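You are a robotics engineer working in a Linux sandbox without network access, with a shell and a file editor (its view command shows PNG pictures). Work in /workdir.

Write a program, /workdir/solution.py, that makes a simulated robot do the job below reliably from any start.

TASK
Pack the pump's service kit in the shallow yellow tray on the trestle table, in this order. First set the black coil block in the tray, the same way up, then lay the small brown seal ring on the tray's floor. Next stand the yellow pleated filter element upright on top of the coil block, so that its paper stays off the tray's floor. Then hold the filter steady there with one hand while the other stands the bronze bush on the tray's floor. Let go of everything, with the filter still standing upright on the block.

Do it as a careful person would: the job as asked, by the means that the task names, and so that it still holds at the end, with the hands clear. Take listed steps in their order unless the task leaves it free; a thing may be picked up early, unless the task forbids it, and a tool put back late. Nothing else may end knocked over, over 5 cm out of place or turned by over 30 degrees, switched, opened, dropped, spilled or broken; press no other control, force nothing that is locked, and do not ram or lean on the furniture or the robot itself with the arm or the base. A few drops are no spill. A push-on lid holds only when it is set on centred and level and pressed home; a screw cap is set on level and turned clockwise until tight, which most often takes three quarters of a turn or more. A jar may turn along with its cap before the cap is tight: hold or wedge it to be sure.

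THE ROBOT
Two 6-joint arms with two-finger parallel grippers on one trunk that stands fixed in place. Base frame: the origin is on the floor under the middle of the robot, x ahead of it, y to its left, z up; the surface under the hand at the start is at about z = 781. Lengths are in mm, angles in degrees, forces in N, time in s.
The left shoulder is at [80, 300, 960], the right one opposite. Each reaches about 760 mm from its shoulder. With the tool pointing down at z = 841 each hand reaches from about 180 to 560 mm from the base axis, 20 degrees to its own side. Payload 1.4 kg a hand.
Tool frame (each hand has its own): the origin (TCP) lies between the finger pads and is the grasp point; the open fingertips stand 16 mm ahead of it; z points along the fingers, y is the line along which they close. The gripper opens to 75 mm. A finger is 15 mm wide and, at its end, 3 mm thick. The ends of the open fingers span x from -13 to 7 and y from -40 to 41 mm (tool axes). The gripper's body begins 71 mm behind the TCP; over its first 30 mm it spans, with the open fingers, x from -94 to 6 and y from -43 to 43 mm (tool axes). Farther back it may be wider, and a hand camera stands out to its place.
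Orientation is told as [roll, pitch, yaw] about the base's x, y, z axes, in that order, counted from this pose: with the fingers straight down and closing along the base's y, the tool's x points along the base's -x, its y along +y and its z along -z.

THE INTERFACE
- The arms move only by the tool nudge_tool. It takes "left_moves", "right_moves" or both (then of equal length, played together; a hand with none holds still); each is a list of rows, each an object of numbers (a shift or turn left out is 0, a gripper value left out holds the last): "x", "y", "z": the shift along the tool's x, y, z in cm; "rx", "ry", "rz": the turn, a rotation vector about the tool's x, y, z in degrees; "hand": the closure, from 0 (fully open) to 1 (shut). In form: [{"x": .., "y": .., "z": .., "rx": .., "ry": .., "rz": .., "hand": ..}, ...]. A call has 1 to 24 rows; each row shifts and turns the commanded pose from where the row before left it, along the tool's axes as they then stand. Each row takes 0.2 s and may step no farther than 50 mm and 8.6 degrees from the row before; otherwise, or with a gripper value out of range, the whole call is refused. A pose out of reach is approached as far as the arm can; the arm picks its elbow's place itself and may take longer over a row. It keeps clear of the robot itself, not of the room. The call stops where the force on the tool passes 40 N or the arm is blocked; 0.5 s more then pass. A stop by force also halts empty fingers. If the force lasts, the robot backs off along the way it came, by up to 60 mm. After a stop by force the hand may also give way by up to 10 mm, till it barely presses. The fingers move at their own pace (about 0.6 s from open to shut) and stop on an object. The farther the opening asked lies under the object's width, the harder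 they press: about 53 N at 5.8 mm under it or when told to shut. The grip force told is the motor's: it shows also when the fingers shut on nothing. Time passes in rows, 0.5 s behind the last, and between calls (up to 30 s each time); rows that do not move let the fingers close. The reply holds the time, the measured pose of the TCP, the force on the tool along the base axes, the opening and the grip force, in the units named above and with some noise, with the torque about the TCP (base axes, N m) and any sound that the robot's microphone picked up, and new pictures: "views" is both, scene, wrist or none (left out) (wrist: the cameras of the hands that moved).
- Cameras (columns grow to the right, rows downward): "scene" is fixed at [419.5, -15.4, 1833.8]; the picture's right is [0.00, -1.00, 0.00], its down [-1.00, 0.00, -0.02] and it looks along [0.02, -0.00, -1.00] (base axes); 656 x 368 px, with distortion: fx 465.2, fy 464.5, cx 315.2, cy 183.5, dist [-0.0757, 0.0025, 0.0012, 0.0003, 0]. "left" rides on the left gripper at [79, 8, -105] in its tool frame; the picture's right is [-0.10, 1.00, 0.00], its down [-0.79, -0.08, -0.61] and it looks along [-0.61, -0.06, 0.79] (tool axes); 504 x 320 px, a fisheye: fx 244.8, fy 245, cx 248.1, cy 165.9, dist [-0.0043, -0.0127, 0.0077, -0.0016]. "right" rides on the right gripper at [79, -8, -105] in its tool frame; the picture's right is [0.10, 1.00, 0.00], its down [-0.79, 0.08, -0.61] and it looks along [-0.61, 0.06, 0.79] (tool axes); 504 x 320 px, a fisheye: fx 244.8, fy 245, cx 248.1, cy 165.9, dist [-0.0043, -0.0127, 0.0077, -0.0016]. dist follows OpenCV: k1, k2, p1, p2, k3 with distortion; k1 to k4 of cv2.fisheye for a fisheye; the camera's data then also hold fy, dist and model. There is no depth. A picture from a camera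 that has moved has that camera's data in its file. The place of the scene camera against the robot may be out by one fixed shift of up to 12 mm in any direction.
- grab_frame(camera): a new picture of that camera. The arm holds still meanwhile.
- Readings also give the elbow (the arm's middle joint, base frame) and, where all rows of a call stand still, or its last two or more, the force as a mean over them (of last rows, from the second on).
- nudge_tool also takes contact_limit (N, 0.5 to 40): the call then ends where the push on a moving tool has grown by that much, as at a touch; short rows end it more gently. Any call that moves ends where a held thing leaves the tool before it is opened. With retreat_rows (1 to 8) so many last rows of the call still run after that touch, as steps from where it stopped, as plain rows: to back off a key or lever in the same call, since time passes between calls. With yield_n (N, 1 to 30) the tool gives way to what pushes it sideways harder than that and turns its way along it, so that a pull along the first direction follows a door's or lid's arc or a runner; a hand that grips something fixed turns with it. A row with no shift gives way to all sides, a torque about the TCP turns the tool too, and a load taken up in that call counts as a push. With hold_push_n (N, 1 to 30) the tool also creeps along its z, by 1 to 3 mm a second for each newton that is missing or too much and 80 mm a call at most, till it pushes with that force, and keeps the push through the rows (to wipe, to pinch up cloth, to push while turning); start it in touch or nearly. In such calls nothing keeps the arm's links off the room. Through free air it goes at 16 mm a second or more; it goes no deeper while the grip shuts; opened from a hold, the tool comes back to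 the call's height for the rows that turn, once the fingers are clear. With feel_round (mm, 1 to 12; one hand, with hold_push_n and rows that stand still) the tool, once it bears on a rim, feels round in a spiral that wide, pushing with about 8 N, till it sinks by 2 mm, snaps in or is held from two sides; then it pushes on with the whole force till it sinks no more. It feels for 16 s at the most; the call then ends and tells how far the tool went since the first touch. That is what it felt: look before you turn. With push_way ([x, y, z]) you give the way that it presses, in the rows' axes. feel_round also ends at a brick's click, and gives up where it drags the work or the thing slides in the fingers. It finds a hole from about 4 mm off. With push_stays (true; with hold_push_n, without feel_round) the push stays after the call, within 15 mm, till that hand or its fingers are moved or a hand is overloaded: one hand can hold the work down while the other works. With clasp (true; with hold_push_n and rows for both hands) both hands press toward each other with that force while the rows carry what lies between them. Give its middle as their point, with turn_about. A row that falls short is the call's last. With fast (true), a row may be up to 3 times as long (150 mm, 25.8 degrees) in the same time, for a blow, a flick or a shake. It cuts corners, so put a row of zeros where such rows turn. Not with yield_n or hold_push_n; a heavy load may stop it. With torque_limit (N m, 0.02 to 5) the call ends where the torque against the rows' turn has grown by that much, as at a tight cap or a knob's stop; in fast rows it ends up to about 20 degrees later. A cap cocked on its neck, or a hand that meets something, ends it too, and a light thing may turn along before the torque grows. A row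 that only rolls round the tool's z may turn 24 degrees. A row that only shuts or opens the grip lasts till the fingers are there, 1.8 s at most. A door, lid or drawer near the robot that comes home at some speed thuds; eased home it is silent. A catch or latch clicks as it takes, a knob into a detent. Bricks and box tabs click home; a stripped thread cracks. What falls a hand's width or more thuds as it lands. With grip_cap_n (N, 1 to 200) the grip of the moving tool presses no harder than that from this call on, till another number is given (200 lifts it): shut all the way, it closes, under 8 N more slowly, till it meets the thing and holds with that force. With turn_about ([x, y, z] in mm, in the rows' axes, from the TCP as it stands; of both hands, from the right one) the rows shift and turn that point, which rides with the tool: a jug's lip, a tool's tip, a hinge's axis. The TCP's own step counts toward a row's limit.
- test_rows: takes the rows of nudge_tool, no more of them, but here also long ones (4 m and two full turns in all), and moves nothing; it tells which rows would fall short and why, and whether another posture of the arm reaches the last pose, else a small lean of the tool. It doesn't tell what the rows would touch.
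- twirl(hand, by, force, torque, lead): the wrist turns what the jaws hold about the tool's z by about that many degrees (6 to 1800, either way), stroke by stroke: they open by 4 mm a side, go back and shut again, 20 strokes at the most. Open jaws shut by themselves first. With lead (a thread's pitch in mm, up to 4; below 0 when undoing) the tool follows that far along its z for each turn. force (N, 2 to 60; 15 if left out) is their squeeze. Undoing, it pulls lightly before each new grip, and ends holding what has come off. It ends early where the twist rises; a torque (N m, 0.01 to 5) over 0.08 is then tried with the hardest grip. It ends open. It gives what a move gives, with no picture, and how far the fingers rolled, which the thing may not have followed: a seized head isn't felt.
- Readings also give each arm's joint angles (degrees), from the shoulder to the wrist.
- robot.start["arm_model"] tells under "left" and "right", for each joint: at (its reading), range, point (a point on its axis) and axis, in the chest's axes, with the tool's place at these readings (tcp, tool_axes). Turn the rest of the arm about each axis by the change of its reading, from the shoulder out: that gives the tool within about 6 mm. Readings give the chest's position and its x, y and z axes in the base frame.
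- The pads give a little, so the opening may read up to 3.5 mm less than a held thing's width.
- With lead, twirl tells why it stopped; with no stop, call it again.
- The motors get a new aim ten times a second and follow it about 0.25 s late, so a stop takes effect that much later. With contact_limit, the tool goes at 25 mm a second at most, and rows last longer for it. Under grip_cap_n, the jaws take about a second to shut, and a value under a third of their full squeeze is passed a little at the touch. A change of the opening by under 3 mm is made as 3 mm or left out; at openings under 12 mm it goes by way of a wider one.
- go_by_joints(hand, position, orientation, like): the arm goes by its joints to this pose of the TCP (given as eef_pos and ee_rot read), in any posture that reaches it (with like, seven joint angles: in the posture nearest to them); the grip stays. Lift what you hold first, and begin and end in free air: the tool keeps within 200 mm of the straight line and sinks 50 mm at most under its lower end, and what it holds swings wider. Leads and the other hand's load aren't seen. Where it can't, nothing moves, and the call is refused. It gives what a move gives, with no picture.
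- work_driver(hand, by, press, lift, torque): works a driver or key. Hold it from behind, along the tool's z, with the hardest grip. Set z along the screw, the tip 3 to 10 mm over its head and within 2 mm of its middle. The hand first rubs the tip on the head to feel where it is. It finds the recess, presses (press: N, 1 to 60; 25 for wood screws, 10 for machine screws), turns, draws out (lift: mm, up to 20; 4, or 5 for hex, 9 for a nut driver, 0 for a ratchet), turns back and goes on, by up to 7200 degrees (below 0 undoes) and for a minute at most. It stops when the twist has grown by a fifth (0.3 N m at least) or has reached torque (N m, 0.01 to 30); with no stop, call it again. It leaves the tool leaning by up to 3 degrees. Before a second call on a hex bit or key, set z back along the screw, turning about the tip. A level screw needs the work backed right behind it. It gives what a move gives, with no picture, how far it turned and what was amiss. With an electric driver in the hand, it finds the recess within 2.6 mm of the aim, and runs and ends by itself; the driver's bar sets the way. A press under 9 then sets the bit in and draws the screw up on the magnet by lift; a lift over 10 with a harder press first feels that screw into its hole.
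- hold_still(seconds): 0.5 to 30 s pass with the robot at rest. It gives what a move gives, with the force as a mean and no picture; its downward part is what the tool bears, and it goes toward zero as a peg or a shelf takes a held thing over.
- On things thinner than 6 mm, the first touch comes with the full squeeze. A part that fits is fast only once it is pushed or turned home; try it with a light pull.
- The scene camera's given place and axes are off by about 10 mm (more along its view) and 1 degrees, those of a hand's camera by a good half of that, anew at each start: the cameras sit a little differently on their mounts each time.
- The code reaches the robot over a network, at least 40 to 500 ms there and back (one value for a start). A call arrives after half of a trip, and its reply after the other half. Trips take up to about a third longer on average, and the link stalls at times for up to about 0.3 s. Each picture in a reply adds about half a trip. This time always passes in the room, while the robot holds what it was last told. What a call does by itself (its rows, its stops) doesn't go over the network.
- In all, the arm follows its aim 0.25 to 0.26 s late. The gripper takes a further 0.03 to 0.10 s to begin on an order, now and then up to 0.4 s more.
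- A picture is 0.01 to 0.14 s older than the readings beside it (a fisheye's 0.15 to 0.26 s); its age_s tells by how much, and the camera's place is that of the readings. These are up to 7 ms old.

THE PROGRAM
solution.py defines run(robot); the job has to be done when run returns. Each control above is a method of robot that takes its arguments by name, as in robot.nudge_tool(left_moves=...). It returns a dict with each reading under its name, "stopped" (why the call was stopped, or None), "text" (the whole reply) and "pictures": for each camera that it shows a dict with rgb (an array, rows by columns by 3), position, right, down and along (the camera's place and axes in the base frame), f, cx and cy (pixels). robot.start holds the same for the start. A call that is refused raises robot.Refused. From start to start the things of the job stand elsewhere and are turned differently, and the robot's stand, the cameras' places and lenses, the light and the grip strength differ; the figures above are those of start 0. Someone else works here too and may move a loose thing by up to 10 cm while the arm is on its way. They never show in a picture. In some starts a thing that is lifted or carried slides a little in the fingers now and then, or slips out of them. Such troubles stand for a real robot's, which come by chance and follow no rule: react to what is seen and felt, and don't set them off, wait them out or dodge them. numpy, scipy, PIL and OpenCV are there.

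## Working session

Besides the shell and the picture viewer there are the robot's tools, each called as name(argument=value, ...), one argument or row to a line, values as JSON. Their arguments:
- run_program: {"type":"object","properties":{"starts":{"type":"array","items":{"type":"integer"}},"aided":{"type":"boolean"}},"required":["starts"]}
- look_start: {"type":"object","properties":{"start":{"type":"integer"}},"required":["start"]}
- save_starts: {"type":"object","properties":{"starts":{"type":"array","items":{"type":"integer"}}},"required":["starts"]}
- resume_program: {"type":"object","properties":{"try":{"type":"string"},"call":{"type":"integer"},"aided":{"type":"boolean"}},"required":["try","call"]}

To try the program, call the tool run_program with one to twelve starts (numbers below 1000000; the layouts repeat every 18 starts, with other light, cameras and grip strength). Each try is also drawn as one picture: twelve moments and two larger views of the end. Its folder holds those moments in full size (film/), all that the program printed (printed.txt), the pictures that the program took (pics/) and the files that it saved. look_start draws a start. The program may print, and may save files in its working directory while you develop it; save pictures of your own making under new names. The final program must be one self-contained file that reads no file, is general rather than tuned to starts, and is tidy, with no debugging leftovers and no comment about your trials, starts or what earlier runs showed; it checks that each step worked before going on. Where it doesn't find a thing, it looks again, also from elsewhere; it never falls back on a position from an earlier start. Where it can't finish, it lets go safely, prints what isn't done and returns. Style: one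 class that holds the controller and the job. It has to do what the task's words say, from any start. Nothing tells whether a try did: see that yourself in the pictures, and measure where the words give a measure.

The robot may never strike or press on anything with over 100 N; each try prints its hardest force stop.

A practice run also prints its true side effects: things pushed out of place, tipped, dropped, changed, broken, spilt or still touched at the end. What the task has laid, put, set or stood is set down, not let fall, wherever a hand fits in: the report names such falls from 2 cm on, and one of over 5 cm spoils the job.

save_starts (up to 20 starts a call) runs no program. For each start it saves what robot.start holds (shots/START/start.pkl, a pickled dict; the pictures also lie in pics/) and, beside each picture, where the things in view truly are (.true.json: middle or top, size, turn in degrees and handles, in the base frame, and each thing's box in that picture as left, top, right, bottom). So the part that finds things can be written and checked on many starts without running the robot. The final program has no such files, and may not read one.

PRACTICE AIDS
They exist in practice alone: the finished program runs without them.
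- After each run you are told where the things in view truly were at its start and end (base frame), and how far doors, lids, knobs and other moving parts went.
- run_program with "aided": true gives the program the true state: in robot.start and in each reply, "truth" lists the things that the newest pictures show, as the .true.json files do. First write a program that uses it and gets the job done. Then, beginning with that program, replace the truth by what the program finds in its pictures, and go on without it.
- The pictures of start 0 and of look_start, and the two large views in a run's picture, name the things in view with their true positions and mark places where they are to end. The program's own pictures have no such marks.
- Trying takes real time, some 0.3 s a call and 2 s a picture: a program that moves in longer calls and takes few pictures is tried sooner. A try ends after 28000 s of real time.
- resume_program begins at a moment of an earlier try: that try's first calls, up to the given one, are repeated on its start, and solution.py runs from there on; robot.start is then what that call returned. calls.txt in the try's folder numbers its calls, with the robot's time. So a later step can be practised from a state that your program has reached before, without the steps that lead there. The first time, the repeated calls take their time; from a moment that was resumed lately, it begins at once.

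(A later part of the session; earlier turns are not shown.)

View /workdir/m0.png

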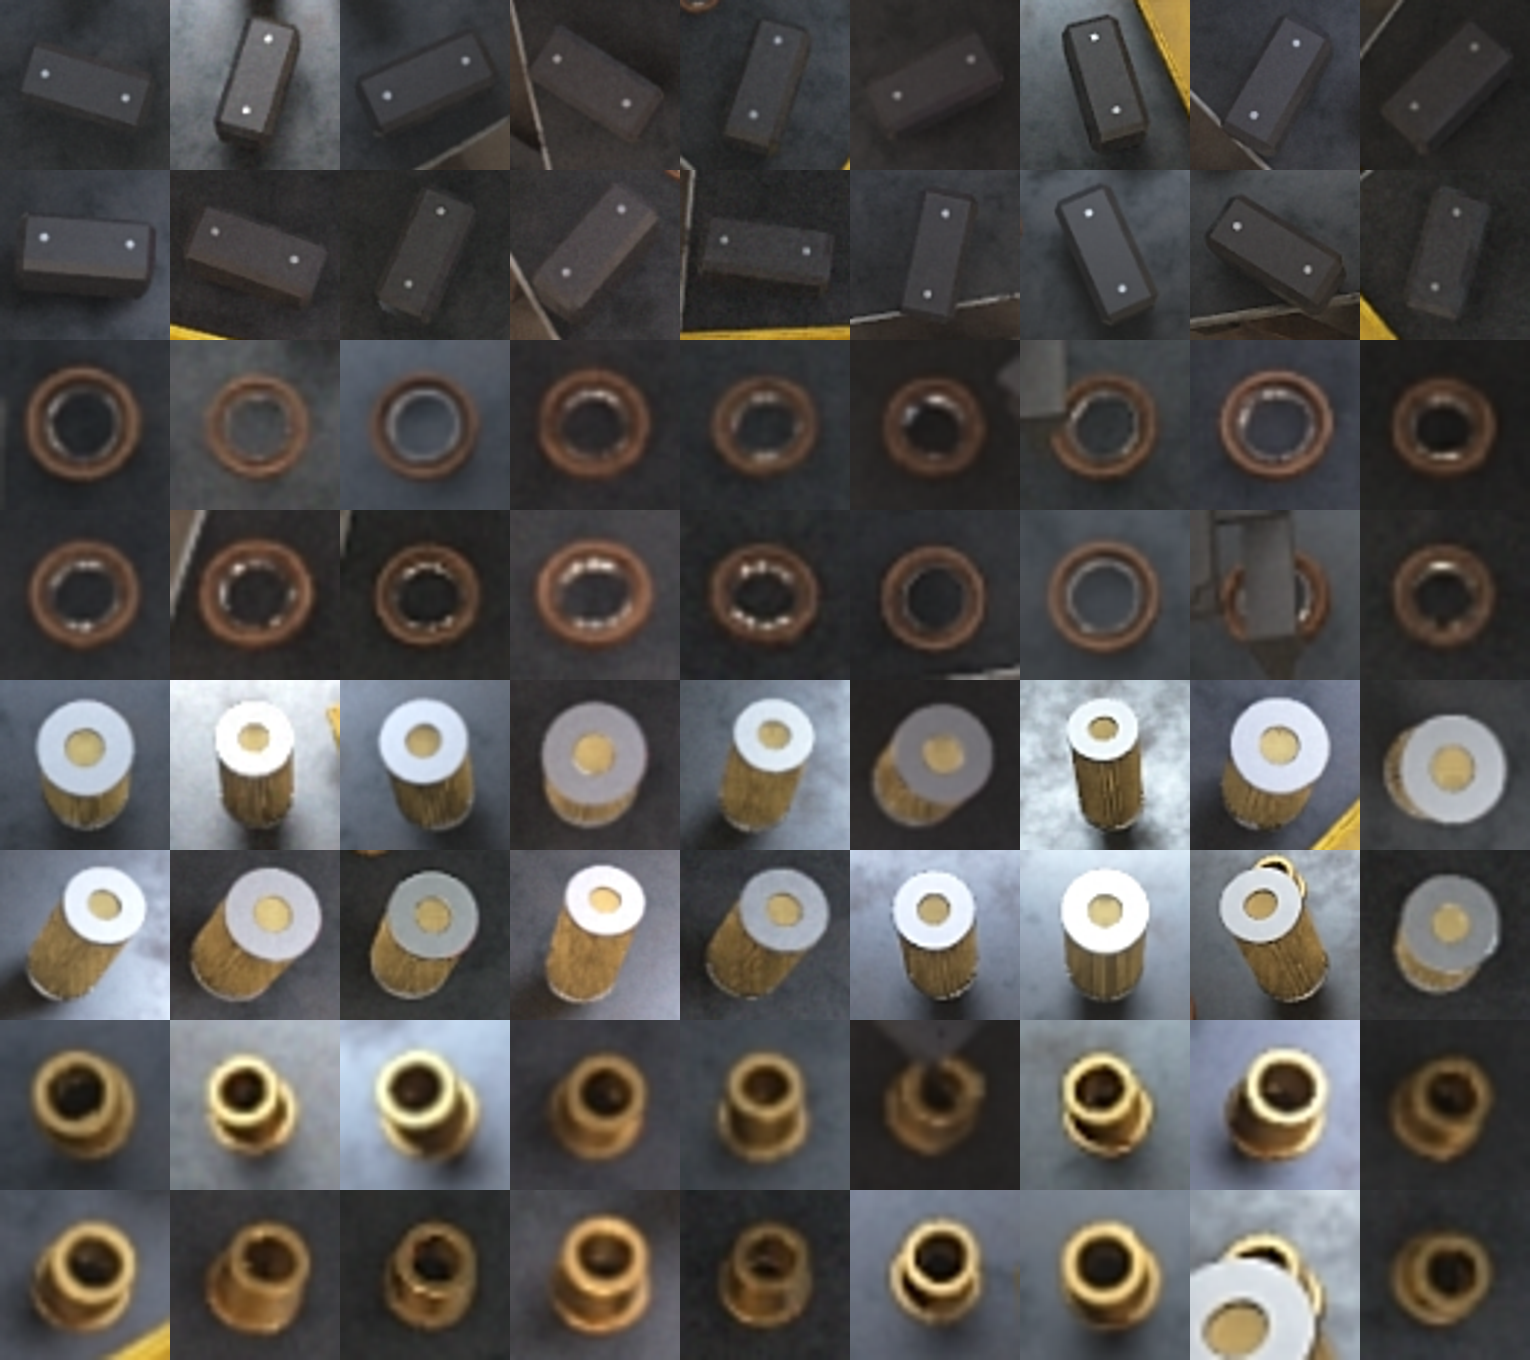

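View /workdir/m1.png

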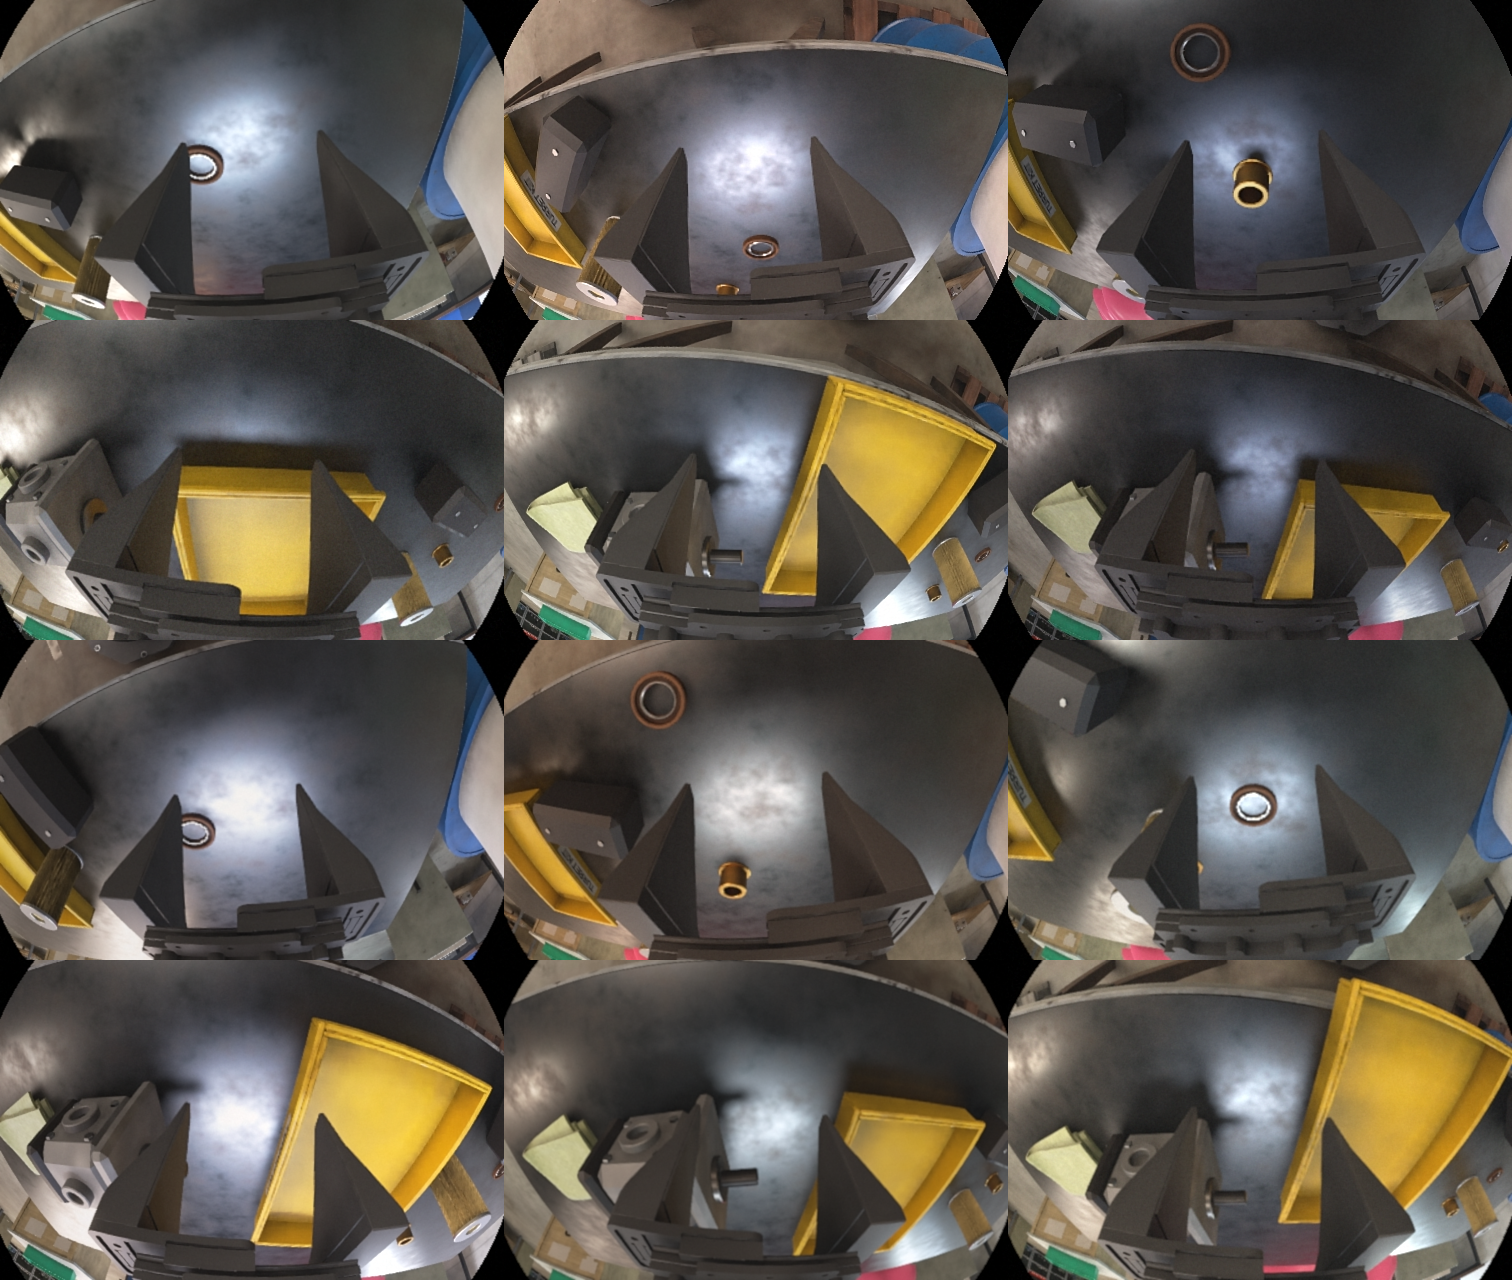

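```bash
mkdir -p /workdir/dev; cd /workdir/dev; cat > lib0.py <<'E'
import numpy as np, json, pickle, cv2
from scipy.spatial.transform import Rotation as Rot
from scipy.optimize import least_squares
def project(p, P, R=None, t=None):
    if R is None: R=np.array([p['right'],p['down'],p['along']]).T; t=np.array(p['position'])
    c=(np.asarray(P,float)-t)@R
    d=p['dist']
    if p['model']=='fisheye':
        r=np.hypot(c[...,0],c[...,1])+1e-9; th=np.arctan2(r,c[...,2]); t2=th*th
        k=th*(1+t2*(d[0]+t2*(d[1]+t2*(d[2]+t2*d[3]))))/r
        x,y=c[...,0]*k,c[...,1]*k
    else:
        a,b=c[...,0]/c[...,2],c[...,1]/c[...,2]; r2=a*a+b*b
        k=1+r2*(d[0]+r2*(d[1]+r2*d[4]))
        x=a*k+2*d[2]*a*b+d[3]*(r2+2*a*a); y=b*k+d[2]*(r2+2*b*b)+2*d[3]*a*b
    return np.stack([p['f']*x+p['cx'],p['fy']*y+p['cy']],-1)
def verts(th):
    c=np.array(th['centre']); s=np.array(th['size']); n=th['name']
    a=np.linspace(0,2*np.pi,48,endpoint=False)
    def circ(r,z): return np.stack([r*np.cos(a),r*np.sin(a),0*a+z],1)
    if 'seal' in n or 'filter' in n: V=np.vstack([circ(s[0]/2,-s[2]/2),circ(s[0]/2,s[2]/2)])
    elif 'bush' in n: V=np.vstack([circ(22,-17),circ(22,-13),circ(18,17)])
    else: V=np.array([[x,y,z] for x in(-1,1) for y in(-1,1) for z in(-1,1)])*s/2
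    return V@Rot.from_euler('z',th['yaw'],degrees=True).as_matrix().T+c
E
python3 -c "
from lib0 import *
np.set_printoptions(precision=1,suppress=True,linewidth=200)
for i in [0,3,5]:
  s=pickle.load(open(f'../shots/{i}/start.pkl','rb'))
  for c in ['scene','left','right']:
    t=json.load(open(f'../shots/{i}/pics/000_{c}.true.json'))
    for th in t['things']:
        if 'size' not in th: continue
        u=project(s['pictures'][c],verts(th))
        print(i,c,th['name'],th['box'],np.r_[u.min(0),u.max(0)]-th['box'])
for i in range(18):
  s=pickle.load(open(f'../shots/{i}/start.pkl','rb'))
  for c in ['left','right']:
    p=s['pictures'][c]
    R=Rot.from_euler('xyz',s[c+'_ee_rot'],degrees=True).as_matrix()@np.diag([-1,1,-1])
    Rc=np.array([p['right'],p['down'],p['along']]).T
    print(i,c,(p['position']-s[c+'_eef_pos'])@R,np.round((R.T@Rc).ravel(),3).tolist(),p['f'],p['cx'],p['cy'],p['dist'].tolist())
"

```

```text
0 scene coil block [284, 151, 348, 192] [-6.5 -0.9 -3.7  3.7]
0 scene kit tray [374, 34, 475, 178] [-2.   6.4 -4.   0.8]
0 scene small shaft seal [197, 157, 220, 180] [-6.  -0.6 -5.2 -0.5]
0 scene filter element [298, 72, 329, 113] [-4.   1.2 -4.4  0.7]
0 scene large bronze bush [251, 97, 269, 117] [-5.1 -0.2 -3.5  0.3]
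0 scene gear pump [511, 128, 579, 180] [-34.1  -1.5   2.5  12.5]
0 left coil block [-4, 165, 86, 235] [ -2.8 -10.6  -0.   -2.1]
0 left kit tray [-25, 183, 87, 292] [-11.   -5.6  -4.6  -5.7]
0 left small shaft seal [188, 144, 225, 186] [-11.9   8.   -1.7   8.1]
0 left filter element [59, 228, 119, 313] [ 3.1  8.1 -4.8 -2.6]Traceback (most recent call last):
  File "<string>", line 11, in <module>
    print(i,c,th['name'],th['box'],np.r_[u.min(0),u.max(0)]-th['box'])
                         ~~^^^^^^^
KeyError: 'box'
```

```bash
cd /workdir/dev; cat ../shots/0/pics/000_left.true.json; echo; python3 -c "
from lib0 import *
np.set_printoptions(precision=1,suppress=True,linewidth=200)
for i in range(18):
  s=pickle.load(open(f'../shots/{i}/start.pkl','rb'))
  for c in ['left','right'][:1+(i<4)]:
    p=s['pictures'][c]
    R=Rot.from_euler('xyz',s[c+'_ee_rot'],degrees=True).as_matrix()@np.diag([-1,1,-1])
    Rc=np.array([p['right'],p['down'],p['along']]).T
    print(i,c,(p['position']-s[c+'_eef_pos'])@R,np.round((R.T@Rc).T.ravel(),3).tolist(),p['f'],p['cx'],p['cy'],p['dist'].tolist())
"

```

```text
{"time_s": 0.0, "things": [{"name": "coil block", "centre": [465.0, -8.0, 813.0], "size": [130.0, 60.0, 65.0], "yaw": 72.0, "tilt": 0, "foot_top_z": [781.0, 846.0], "box": [-4, 165, 86, 235]}, {"name": "kit tray", "centre": [608.0, -253.0, 803.0], "size": [300.0, 200.0, 45.0], "yaw": 2.0, "tilt": 0, "foot_top_z": [781.0, 826.0], "box": [-25, 183, 87, 292]}, {"name": "small shaft seal", "centre": [479.0, 237.0, 786.0], "size": [52.0, 52.0, 10.0], "yaw": -46.0, "tilt": 0, "foot_top_z": [781.0, 791.0], "box": [188, 144, 225, 186]}, {"name": "filter element", "centre": [634.0, -5.0, 841.0], "size": [62.0, 62.0, 120.0], "yaw": -74.0, "tilt": 0, "foot_top_z": [781.0, 901.0], "box": [59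, 228, 119, 313]}, {"name": "large bronze bush", "centre": [617.0, 118.0, 798.0], "size": [44.0, 44.0, 34.0], "yaw": -155.0, "tilt": 0, "foot_top_z": [781.0, 815.0]}, {"name": "gear pump", "centre": [492.0, -479.0, 837.0], "size": [166.0, 110.0, 112.0], "yaw": -80.0, "tilt": 0, "foot_top_z": [781.0, 893.0]}, {"name": "yellow rag", "centre": [553.0, -667.0, 792.0], "corners": [[637.0, -715.0, 786.0], [594.0, -573.0, 789.0], [457.0, -637.0, 791.0], [519.0, -757.0, 808.0]], "top_z": 816.0, "own_corners": [[471.0, -615.0, 784.0], [470.0, -627.0, 789.0], [457.0, -637.0, 791.0], [475.0, -613.0, 801.0]], "lies_open": 0.28}]}
0 left [  79.2    8.1 -104.5] [-0.097, 0.995, 0.002, -0.787, -0.076, -0.613, -0.61, -0.061, 0.79] 244.8 248.1 165.9 [-0.0043, -0.0127, 0.0077, -0.0016]
0 right [  79.5   -8.2 -105.1] [0.097, 0.995, 0.001, -0.788, 0.078, -0.611, -0.608, 0.058, 0.792] 244.8 248.1 165.9 [-0.0043, -0.0127, 0.0077, -0.0016]
1 left [  78.8    7.9 -104.7] [-0.098, 0.995, 0.0, -0.788, -0.078, -0.611, -0.608, -0.06, 0.792] 244.8 248.1 165.9 [-0.0043, -0.0127, 0.0077, -0.0016]
1 right [  79.6   -7.8 -105.2] [0.098, 0.995, 0.001, -0.788, 0.078, -0.611, -0.608, 0.059, 0.792] 244.8 248.1 165.9 [-0.0043, -0.0127, 0.0077, -0.0016]
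2 left [  78.6    7.9 -105.1] [-0.098, 0.995, 0.001, -0.787, -0.077, -0.612, -0.609, -0.06, 0.791] 244.8 248.1 165.9 [-0.0043, -0.0127, 0.0077, -0.0016]
2 right [  79.4   -7.4 -105. ] [0.096, 0.995, 0.001, -0.787, 0.077, -0.613, -0.61, 0.058, 0.79] 244.8 248.1 165.9 [-0.0043, -0.0127, 0.0077, -0.0016]
3 left [  78.7    7.6 -105. ] [-0.098, 0.995, -0.0, -0.786, -0.077, -0.613, -0.61, -0.059, 0.79] 244.8 248.1 165.9 [-0.0043, -0.0127, 0.0077, -0.0016]
3 right [  79.7   -8.  -105.5] [0.099, 0.995, -0.001, -0.786, 0.078, -0.613, -0.61, 0.061, 0.79] 244.8 248.1 165.9 [-0.0043, -0.0127, 0.0077, -0.0016]
4 left [  79.     8.3 -104.8] [-0.096, 0.995, 0.001, -0.786, -0.076, -0.613, -0.61, -0.06, 0.79] 244.8 248.1 165.9 [-0.0043, -0.0127, 0.0077, -0.0016]
5 left [  78.6    7.5 -104.9] [-0.099, 0.995, -0.001, -0.787, -0.079, -0.612, -0.609, -0.06, 0.791] 244.8 248.1 165.9 [-0.0043, -0.0127, 0.0077, -0.0016]
6 left [  78.9    8.1 -104.7] [-0.096, 0.995, 0.002, -0.787, -0.075, -0.612, -0.609, -0.06, 0.791] 244.8 248.1 165.9 [-0.0043, -0.0127, 0.0077, -0.0016]
7 left [  78.6    7.9 -104.8] [-0.099, 0.995, -0.0, -0.785, -0.078, -0.615, -0.611, -0.06, 0.789] 244.8 248.1 165.9 [-0.0043, -0.0127, 0.0077, -0.0016]
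8 left [  80.     7.2 -104.1] [-0.098, 0.995, -0.002, -0.787, -0.079, -0.612, -0.61, -0.058, 0.79] 244.8 248.1 165.9 [-0.0043, -0.0127, 0.0077, -0.0016]
9 left [  78.8    7.4 -104.7] [-0.097, 0.995, -0.0, -0.787, -0.077, -0.612, -0.609, -0.059, 0.791] 244.8 248.1 165.9 [-0.0043, -0.0127, 0.0077, -0.0016]
10 left [  80.     7.8 -104.9] [-0.097, 0.995, -0.001, -0.787, -0.077, -0.613, -0.61, -0.058, 0.79] 244.8 248.1 165.9 [-0.0043, -0.0127, 0.0077, -0.0016]
11 left [  79.6    8.3 -104.7] [-0.098, 0.995, -0.0, -0.786, -0.078, -0.613, -0.61, -0.06, 0.79] 244.8 248.1 165.9 [-0.0043, -0.0127, 0.0077, -0.0016]
12 left [  79.6    8.  -104.9] [-0.097, 0.995, -0.001, -0.788, -0.078, -0.611, -0.608, -0.058, 0.792] 244.8 248.1 165.9 [-0.0043, -0.0127, 0.0077, -0.0016]
13 left [  80.     8.2 -105. ] [-0.098, 0.995, 0.001, -0.788, -0.077, -0.611, -0.608, -0.061, 0.792] 244.8 248.1 165.9 [-0.0043, -0.0127, 0.0077, -0.0016]
14 left [  78.7    8.4 -104.9] [-0.098, 0.995, -0.001, -0.787, -0.078, -0.612, -0.609, -0.058, 0.791] 244.8 248.1 165.9 [-0.0043, -0.0127, 0.0077, -0.0016]
15 left [  79.8    7.6 -104.8] [-0.098, 0.995, -0.002, -0.787, -0.079, -0.612, -0.609, -0.058, 0.791] 244.8 248.1 165.9 [-0.0043, -0.0127, 0.0077, -0.0016]
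16 left [  78.5    7.5 -104.9] [-0.098, 0.995, -0.0, -0.787, -0.078, -0.611, -0.609, -0.06, 0.791] 244.8 248.1 165.9 [-0.0043, -0.0127, 0.0077, -0.0016]
17 left [  78.9    8.1 -104.8] [-0.096, 0.995, -0.0, -0.788, -0.076, -0.612, -0.609, -0.059, 0.791] 244.8 248.1 165.9 [-0.0043, -0.0127, 0.0077, -0.0016]
```

```bash
cd /workdir; cat > solution.py <<'E'
import numpy as np, pickle
from scipy.spatial.transform import Rotation as Rot
D=np.diag([-1.,1,-1])
def pose(r,h):
    return np.array(r[h+'_eef_pos'],float), Rot.from_euler('xyz',r[h+'_ee_rot'],degrees=True).as_matrix()@D
def ori(head,tilt,roll=0):
    return Rot.from_euler('ZYZ',[head,180-tilt,roll],degrees=True).as_matrix()
def run(robot):
    log=[]
    last=robot.start
    cmd={h:pose(last,h) for h in('left','right')}
    def rec(tag,r):
        log.append((tag,{h:(cmd[h][0].copy(),cmd[h][1].copy()) for h in cmd},dict(r)))
        for h in ('left','right'):
            p,R=pose(r,h)
            print(tag,h,'t',r['time'],'err',np.round(p-cmd[h][0],1),np.round(Rot.from_matrix(R@cmd[h][1].T).as_rotvec(degrees=True),1),'F',r[h+'_force'],r[h+'_joint angles'],r['stopped'])
    def rows(h,p1,R1,n):
        p0,R0=cmd[h]; rv=Rot.from_matrix(R0.T@R1).as_rotvec()/n
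        out=[];R=R0
        for i in range(n):
            d=R.T@(p1-p0)/n/10
            out.append(dict(x=d[0],y=d[1],z=d[2],rx=np.degrees(rv[0]),ry=np.degrees(rv[1]),rz=np.degrees(rv[2])))
            R=R@Rot.from_rotvec(rv).as_matrix()
        cmd[h]=(np.array(p1,float),R1)
        return out
    def move(tag,T,views='both',hand=None):
        n=2
        for h,(p,R) in T.items():
            n=max(n,int(np.ceil(np.linalg.norm(np.array(p)-cmd[h][0])/30)),int(np.ceil(np.degrees(Rot.from_matrix(cmd[h][1].T@R).magnitude())/7)))
        kw={h+'_moves':rows(h,np.array(p,float),R,n)+[{},{}] for h,(p,R) in T.items()}
        if hand is not None:
            for k in kw:
                kw[k][0]['hand']=hand; kw[k]+= [{},{}]
        r=robot.nudge_tool(views=views,**kw); rec(tag,r); return r
    r=robot.nudge_tool(left_moves=[{}]*3,right_moves=[{}]*3); rec('zero',r); print(r['text'])
    r=robot.nudge_tool(left_moves=[{}]*3,right_moves=[{}]*3); rec('zero',r)
    L,Rr='left','right'
    move('up',{L:([395,300,960],ori(0,0)),Rr:([395,-300,960],ori(0,0))})
    for c in (0.2,0.5,1.0,0.0):
        move('grip',{L:cmd[L],Rr:cmd[Rr]},views='wrist',hand=c)
    move('a',{L:([400,150,960],ori(-24,0)),Rr:([420,-200,960],ori(15,0))})
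    move('b',{L:([400,150,960],ori(-24,0,60)),Rr:([420,-200,960],ori(15,0,-60))})
    move('c',{L:([400,150,960],ori(-24,0,-40)),Rr:([420,-200,960],ori(15,0,40))})
    move('d',{L:([520,150,960],ori(-18,20)),Rr:([520,-200,960],ori(12,20))})
    move('e',{L:([620,150,960],ori(-15,40)),Rr:([620,-200,960],ori(10,40))})
    move('f',{L:([420,200,940],ori(-15,30)),Rr:([420,-200,940],ori(15,30))})
    move('g',{L:([400,200,920],ori(-15,55)),Rr:([400,-200,920],ori(15,55))})
    move('h',{L:([400,300,960],ori(0,0)),Rr:([400,-50,960],ori(36,0))})
    move('i',{L:([300,400,960],ori(20,0)),Rr:([480,0,960],ori(36,25))})
    move('j',{L:([400,50,960],ori(-36,0)),Rr:([300,-400,960],ori(-20,0))})
    r=robot.test_rows(left_moves=[dict(x=-40)]); print(r['text'] if isinstance(r,dict) else r, r.keys())
    p,R=cmd[L]
    e=Rot.from_matrix(R@D).as_euler('xyz',degrees=True)
    r=robot.go_by_joints(hand=L,position=[400,100,960],orientation=list(e)); cmd[L]=(np.array([400.,100,960]),R); rec('joints',r); print(r['text'])
    r=robot.nudge_tool(left_moves=[{}]*3); rec('zero',r)
    for k in range(6):
        move('small',{L:(cmd[L][0]+[0,2,0],cmd[L][1])},views='none')
    for k in range(6):
        move('smallx',{L:(cmd[L][0]+[2,0,0],cmd[L][1])},views='none')
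    for k in range(6):
        move('smallz',{L:(cmd[L][0]+[0,0,-2],cmd[L][1])},views='none')
    pickle.dump(log,open('log.pkl','wb'))
E
```

```text
(no output)
```

run_program(
  starts=[0,7],
  aided=true,
)

```text
start 0: the program ran to its end; ended at 68 s after 38 calls; force stops 0; side effects: none; picture: runs/002_start0/film.png
truly, at the start (base frame, mm): coil block middle [465.0, -8.0, 813.0], turned 72.0 degrees; kit tray middle [608.0, -253.0, 803.0], turned 2.0 degrees; small shaft seal middle [479.0, 237.0, 786.0], turned -46.0 degrees; filter element middle [634.0, -5.0, 841.0], turned -74.0 degrees; large bronze bush middle [617.0, 118.0, 798.0], turned -155.0 degrees; gear pump middle [492.0, -479.0, 837.0], turned -80.0 degrees; yellow rag middle [553.0, -667.0, 792.0], its own corners [[471.0, -615.0, 784.0], [470.0, -627.0, 789.0], [457.0, -637.0, 791.0], [475.0, -613.0, 801.0]], 28% lying open
truly, at the end (base frame, mm): coil block middle [465.0, -8.0, 813.0], turned 72.0 degrees; kit tray middle [608.0, -253.0, 803.0], turned 2.0 degrees; small shaft seal middle [479.0, 237.0, 786.0], turned -46.0 degrees; filter element middle [634.0, -5.0, 841.0], turned -74.0 degrees; large bronze bush middle [617.0, 118.0, 798.0], turned -155.0 degrees; gear pump middle [492.0, -479.0, 837.0], turned -80.0 degrees; yellow rag middle [553.0, -667.0, 792.0], its own corners [[471.0, -615.0, 784.0], [470.0, -627.0, 789.0], [457.0, -637.0, 791.0], [475.0, -613.0, 801.0]], 28% lying open
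ne
smallx left t 54.9 err [-2.1 -1.   1.4] [-0.1 -0.2  0.2] F [-5.2, 1.7, -1.8] [29.5, 38.8, 0.0, 56.7, 84.2, 90.0, -6.3] None
smallx right t 54.9 err [-3.4 -2.6 -9. ] [ 1.  -1.6 -0.7] F [-2.0, 1.7, -0.9] [-23.9, 5.7, 0.0, 105.0, 68.1, 88.4, -3.2] None
smallx left t 56.3 err [-2.5 -1.2  2.2] [-0.2 -0.2  0.2] F [-6.4, 1.6, -0.9] [29.4, 39.3, 0.0, 55.7, 84.8, 90.0, -6.3] None
smallx right t 56.3 err [-3.4 -2.6 -9. ] [ 1.  -1.7 -0.7] F [-2.1, 1.5, -0.8] [-23.9, 5.7, 0.0, 105.0, 68.1, 88.4, -3.2] None
smallx left t 57.7 err [-2.3 -0.6  1.9] [-0.1 -0.2  0.3] F [-9.5, 5.2, -3.7] [29.2, 39.9, 0.0, 54.8, 85.0, 90.0, -6.5] None
smallx right t 57.7 err [-3.3 -2.6 -9. ] [ 1.  -1.7 -0.7] F [-1.4, 1.4, -1.6] [-23.9, 5.7, 0.0, 105.0, 68.1, 88.4, -3.2] None
smallx left t 59.1 err [-2.  -0.9  2.5] [-0.1 -0.3  0.3] F [-5.9, 2.8, -1.8] [29.1, 40.5, 0.0, 53.7, 85.5, 90.0, -6.6] None
smallx right t 59.1 err [-3.3 -2.7 -8.9] [ 1.  -1.7 -0.7] F [-3.3, 1.7, -2.1] [-23.9, 5.7, 0.0, 104.9, 68.1, 88.4, -3.2] None
smallz left t 60.5 err [-1.7 -1.1  3.7] [-0.1 -0.3  0.3] F [-4.0, 1.0, -0.3] [29.1, 40.6, 0.0, 53.6, 85.5, 90.0, -6.6] None
smallz right t 60.5 err [-3.3 -2.7 -8.9] [ 1.  -1.7 -0.7] F [-2.1, 1.1, -1.1] [-23.9, 5.8, 0.0, 104.9, 68.1, 88.4, -3.2] None
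smallz left t 61.9 err [-0.9 -0.8  5.4] [-0.2 -0.5  0.2] F [-0.9, 0.0, 1.0] [29.0, 40.6, 0.0, 53.7, 85.2, 90.0, -6.7] None
smallz right t 61.9 err [-3.2 -2.7 -8.9] [ 1.  -1.7 -0.7] F [-2.3, 1.4, -0.6] [-23.9, 5.8, 0.0, 104.9, 68.1, 88.4, -3.2] None
smallz left t 63.3 err [-0.9 -1.1  4.8] [-0.2 -0.4  0.2] F [0.6, -1.0, 1.4] [29.1, 40.5, 0.0, 54.5, 84.6, 90.0, -6.7] None
smallz right t 63.3 err [-3.2 -2.7 -8.9] [ 1.  -1.7 -0.7] F [-1.8, 0.5, -1.2] [-23.9, 5.8, 0.0, 104.9, 68.1, 88.4, -3.2] None
smallz left t 64.7 err [-0.5 -1.3  4.7] [-0.2 -0.5  0.2] F [-0.2, -0.3, 1.6] [29.1, 40.5, 0.0, 55.0, 84.1, 90.0, -6.7] None
smallz right t 64.7 err [-3.2 -2.8 -8.8] [ 1.  -1.7 -0.7] F [-1.3, 0.1, -1.2] [-23.9, 5.8, 0.0, 104.9, 68.1, 88.4, -3.2] None
smallz left t 66.1 err [-0.7 -0.8  3.2] [-0.1 -0.3  0.2] F [0.7, -1.5, 1.4] [29.0, 40.4, 0.0, 56.0, 83.3, 90.0, -6.7] None
smallz right t 66.1 err [-3.1 -2.8 -8.8] [ 1.  -1.7 -0.7] F [-2.3, 1.5, -1.5] [-23.9, 5.8, 0.0, 104.9, 68.1, 88.4, -3.2] None
smallz left t 67.5 err [-1.  -1.2  2.8] [-0.1 -0.2  0.2] F [-0.1, -0.8, 1.9] [29.0, 40.3, 0.0, 56.6, 82.9, 90.0, -6.7] None
smallz right t 67.5 err [-3.1 -2.8 -8.8] [ 1.  -1.7 -0.7] F [-1.5, 0.2, -0.5] [-23.9, 5.8, 0.0, 104.9, 68.1, 88.4, -3.2] None

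start 7: the program ran to its end; ended at 84 s after 38 calls; force stops 0; side effects: none; picture: runs/002_start7/film.png
truly, at the start (base frame, mm): coil block middle [367.0, 82.0, 813.0], turned 15.0 degrees; kit tray middle [500.0, -160.0, 803.0], turned 0.0 degrees; small shaft seal middle [489.0, 228.0, 786.0], turned 10.0 degrees; filter element middle [495.0, 0.0, 841.0], turned -34.0 degrees; large bronze bush middle [677.0, 49.0, 798.0], turned 14.0 degrees; gear pump middle [492.0, -429.0, 837.0], turned -80.0 degrees; yellow rag middle [553.0, -617.0, 792.0], its own corners [[471.0, -565.0, 784.0], [470.0, -577.0, 789.0], [457.0, -587.0, 791.0], [475.0, -563.0, 801.0]], 28% lying open
truly, at the end (base frame, mm): coil block middle [367.0, 82.0, 813.0], turned 15.0 degrees; kit tray middle [500.0, -160.0, 803.0], turned 0.0 degrees; small shaft seal middle [489.0, 228.0, 786.0], turned 10.0 degrees; filter element middle [548.0, 4.0, 841.0], turned -32.0 degrees; large bronze bush middle [677.0, 49.0, 798.0], turned 14.0 degrees; gear pump middle [492.0, -429.0, 837.0], turned -80.0 degrees; yellow rag middle [553.0, -617.0, 792.0], its own corners [[471.0, -565.0, 784.0], [470.0, -577.0, 789.0], [457.0, -587.0, 791.0], [475.0, -563.0, 801.0]], 28% lying open
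8] None
smallx left t 68.7 err [-2.  -1.4  2. ] [-0.2 -0.3  0. ] F [-4.9, 2.3, -1.7] [29.5, 38.8, 0.0, 56.6, 84.2, 89.9, -6.5] None
smallx right t 68.7 err [-3.5 -1.4 -9.5] [ 0.6 -1.9 -0.7] F [-1.2, 1.1, 0.1] [-23.6, 5.4, 0.0, 105.5, 67.7, 88.7, -2.8] None
smallx left t 70.4 err [-2.4 -0.9  2.4] [-0.2 -0.3  0. ] F [-5.8, 2.2, -3.1] [29.4, 39.2, 0.0, 55.9, 84.6, 89.9, -6.7] None
smallx right t 70.4 err [-3.5 -1.5 -9.5] [ 0.6 -1.9 -0.7] F [-0.1, 1.6, -1.0] [-23.6, 5.4, 0.0, 105.4, 67.7, 88.7, -2.8] None
smallx left t 72.0 err [-2.  -1.1  1.9] [-0.2 -0.3  0. ] F [-6.7, 2.5, -1.3] [29.2, 39.7, 0.0, 55.1, 84.8, 89.9, -6.8] None
smallx right t 72.0 err [-3.5 -1.5 -9.5] [ 0.6 -1.9 -0.7] F [-1.1, 1.2, -0.6] [-23.6, 5.4, 0.0, 105.4, 67.7, 88.7, -2.8] None
smallx left t 73.7 err [-1.8 -1.2  2.5] [-0.3 -0.4 -0. ] F [-5.6, 2.2, -3.1] [29.1, 40.4, 0.0, 53.7, 85.4, 89.9, -6.9] None
smallx right t 73.7 err [-3.5 -1.5 -9.5] [ 0.6 -1.9 -0.7] F [-0.4, -0.2, 0.4] [-23.6, 5.4, 0.0, 105.4, 67.7, 88.7, -2.8] None
smallz left t 75.4 err [-1.4 -1.2  4.4] [-0.4 -0.5 -0. ] F [-2.6, 0.4, -0.2] [29.1, 40.4, 0.0, 53.7, 85.3, 89.9, -6.9] None
smallz right t 75.4 err [-3.5 -1.5 -9.5] [ 0.6 -1.9 -0.7] F [-0.9, 1.4, -0.5] [-23.6, 5.4, 0.0, 105.4, 67.7, 88.7, -2.8] None
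smallz left t 77.1 err [-0.7 -1.5  4.1] [-0.4 -0.5 -0. ] F [0.1, -1.1, 1.3] [29.1, 40.4, 0.0, 54.2, 84.8, 89.9, -6.9] None
smallz right t 77.1 err [-3.5 -1.5 -9.5] [ 0.6 -1.9 -0.7] F [-0.9, 0.8, 0.0] [-23.6, 5.4, 0.0, 105.4, 67.7, 88.7, -2.8] None
smallz left t 78.8 err [-0.8 -1.3  4. ] [-0.2 -0.3  0. ] F [1.6, -0.3, 1.3] [29.1, 40.5, 0.0, 54.7, 84.4, 89.9, -6.9] None
smallz right t 78.8 err [-3.5 -1.5 -9.5] [ 0.6 -1.9 -0.7] F [-0.8, 0.8, 0.6] [-23.6, 5.4, 0.0, 105.4, 67.7, 88.7, -2.9] None
smallz left t 80.5 err [-0.8 -1.4  2.2] [-0.2 -0.2 -0. ] F [2.1, -0.6, 1.0] [29.1, 40.5, 0.0, 55.6, 83.7, 89.9, -6.9] None
smallz right t 80.5 err [-3.5 -1.5 -9.5] [ 0.6 -1.9 -0.7] F [0.0, 1.0, 0.0] [-23.6, 5.4, 0.0, 105.4, 67.7, 88.7, -2.9] None
smallz left t 82.2 err [-1.4 -1.2  0.9] [-0.1  0.1 -0. ] F [-0.1, -0.1, 0.8] [29.1, 40.5, 0.0, 56.3, 83.2, 89.9, -6.9] None
smallz right t 82.2 err [-3.5 -1.5 -9.5] [ 0.6 -1.9 -0.7] F [-1.0, 1.3, -0.5] [-23.6, 5.4, 0.0, 105.4, 67.7, 88.7, -2.9] None
smallz left t 83.8 err [-1.  -0.8  0.5] [-0.1  0.1 -0. ] F [1.6, -1.6, 0.7] [29.0, 40.5, 0.0, 56.8, 82.6, 89.9, -7.0] None
smallz right t 83.8 err [-3.5 -1.5 -9.5] [ 0.6 -1.9 -0.7] F [-0.4, -0.5, -0.5] [-23.6, 5.4, 0.0, 105.4, 67.7, 88.7, -2.9] None
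```

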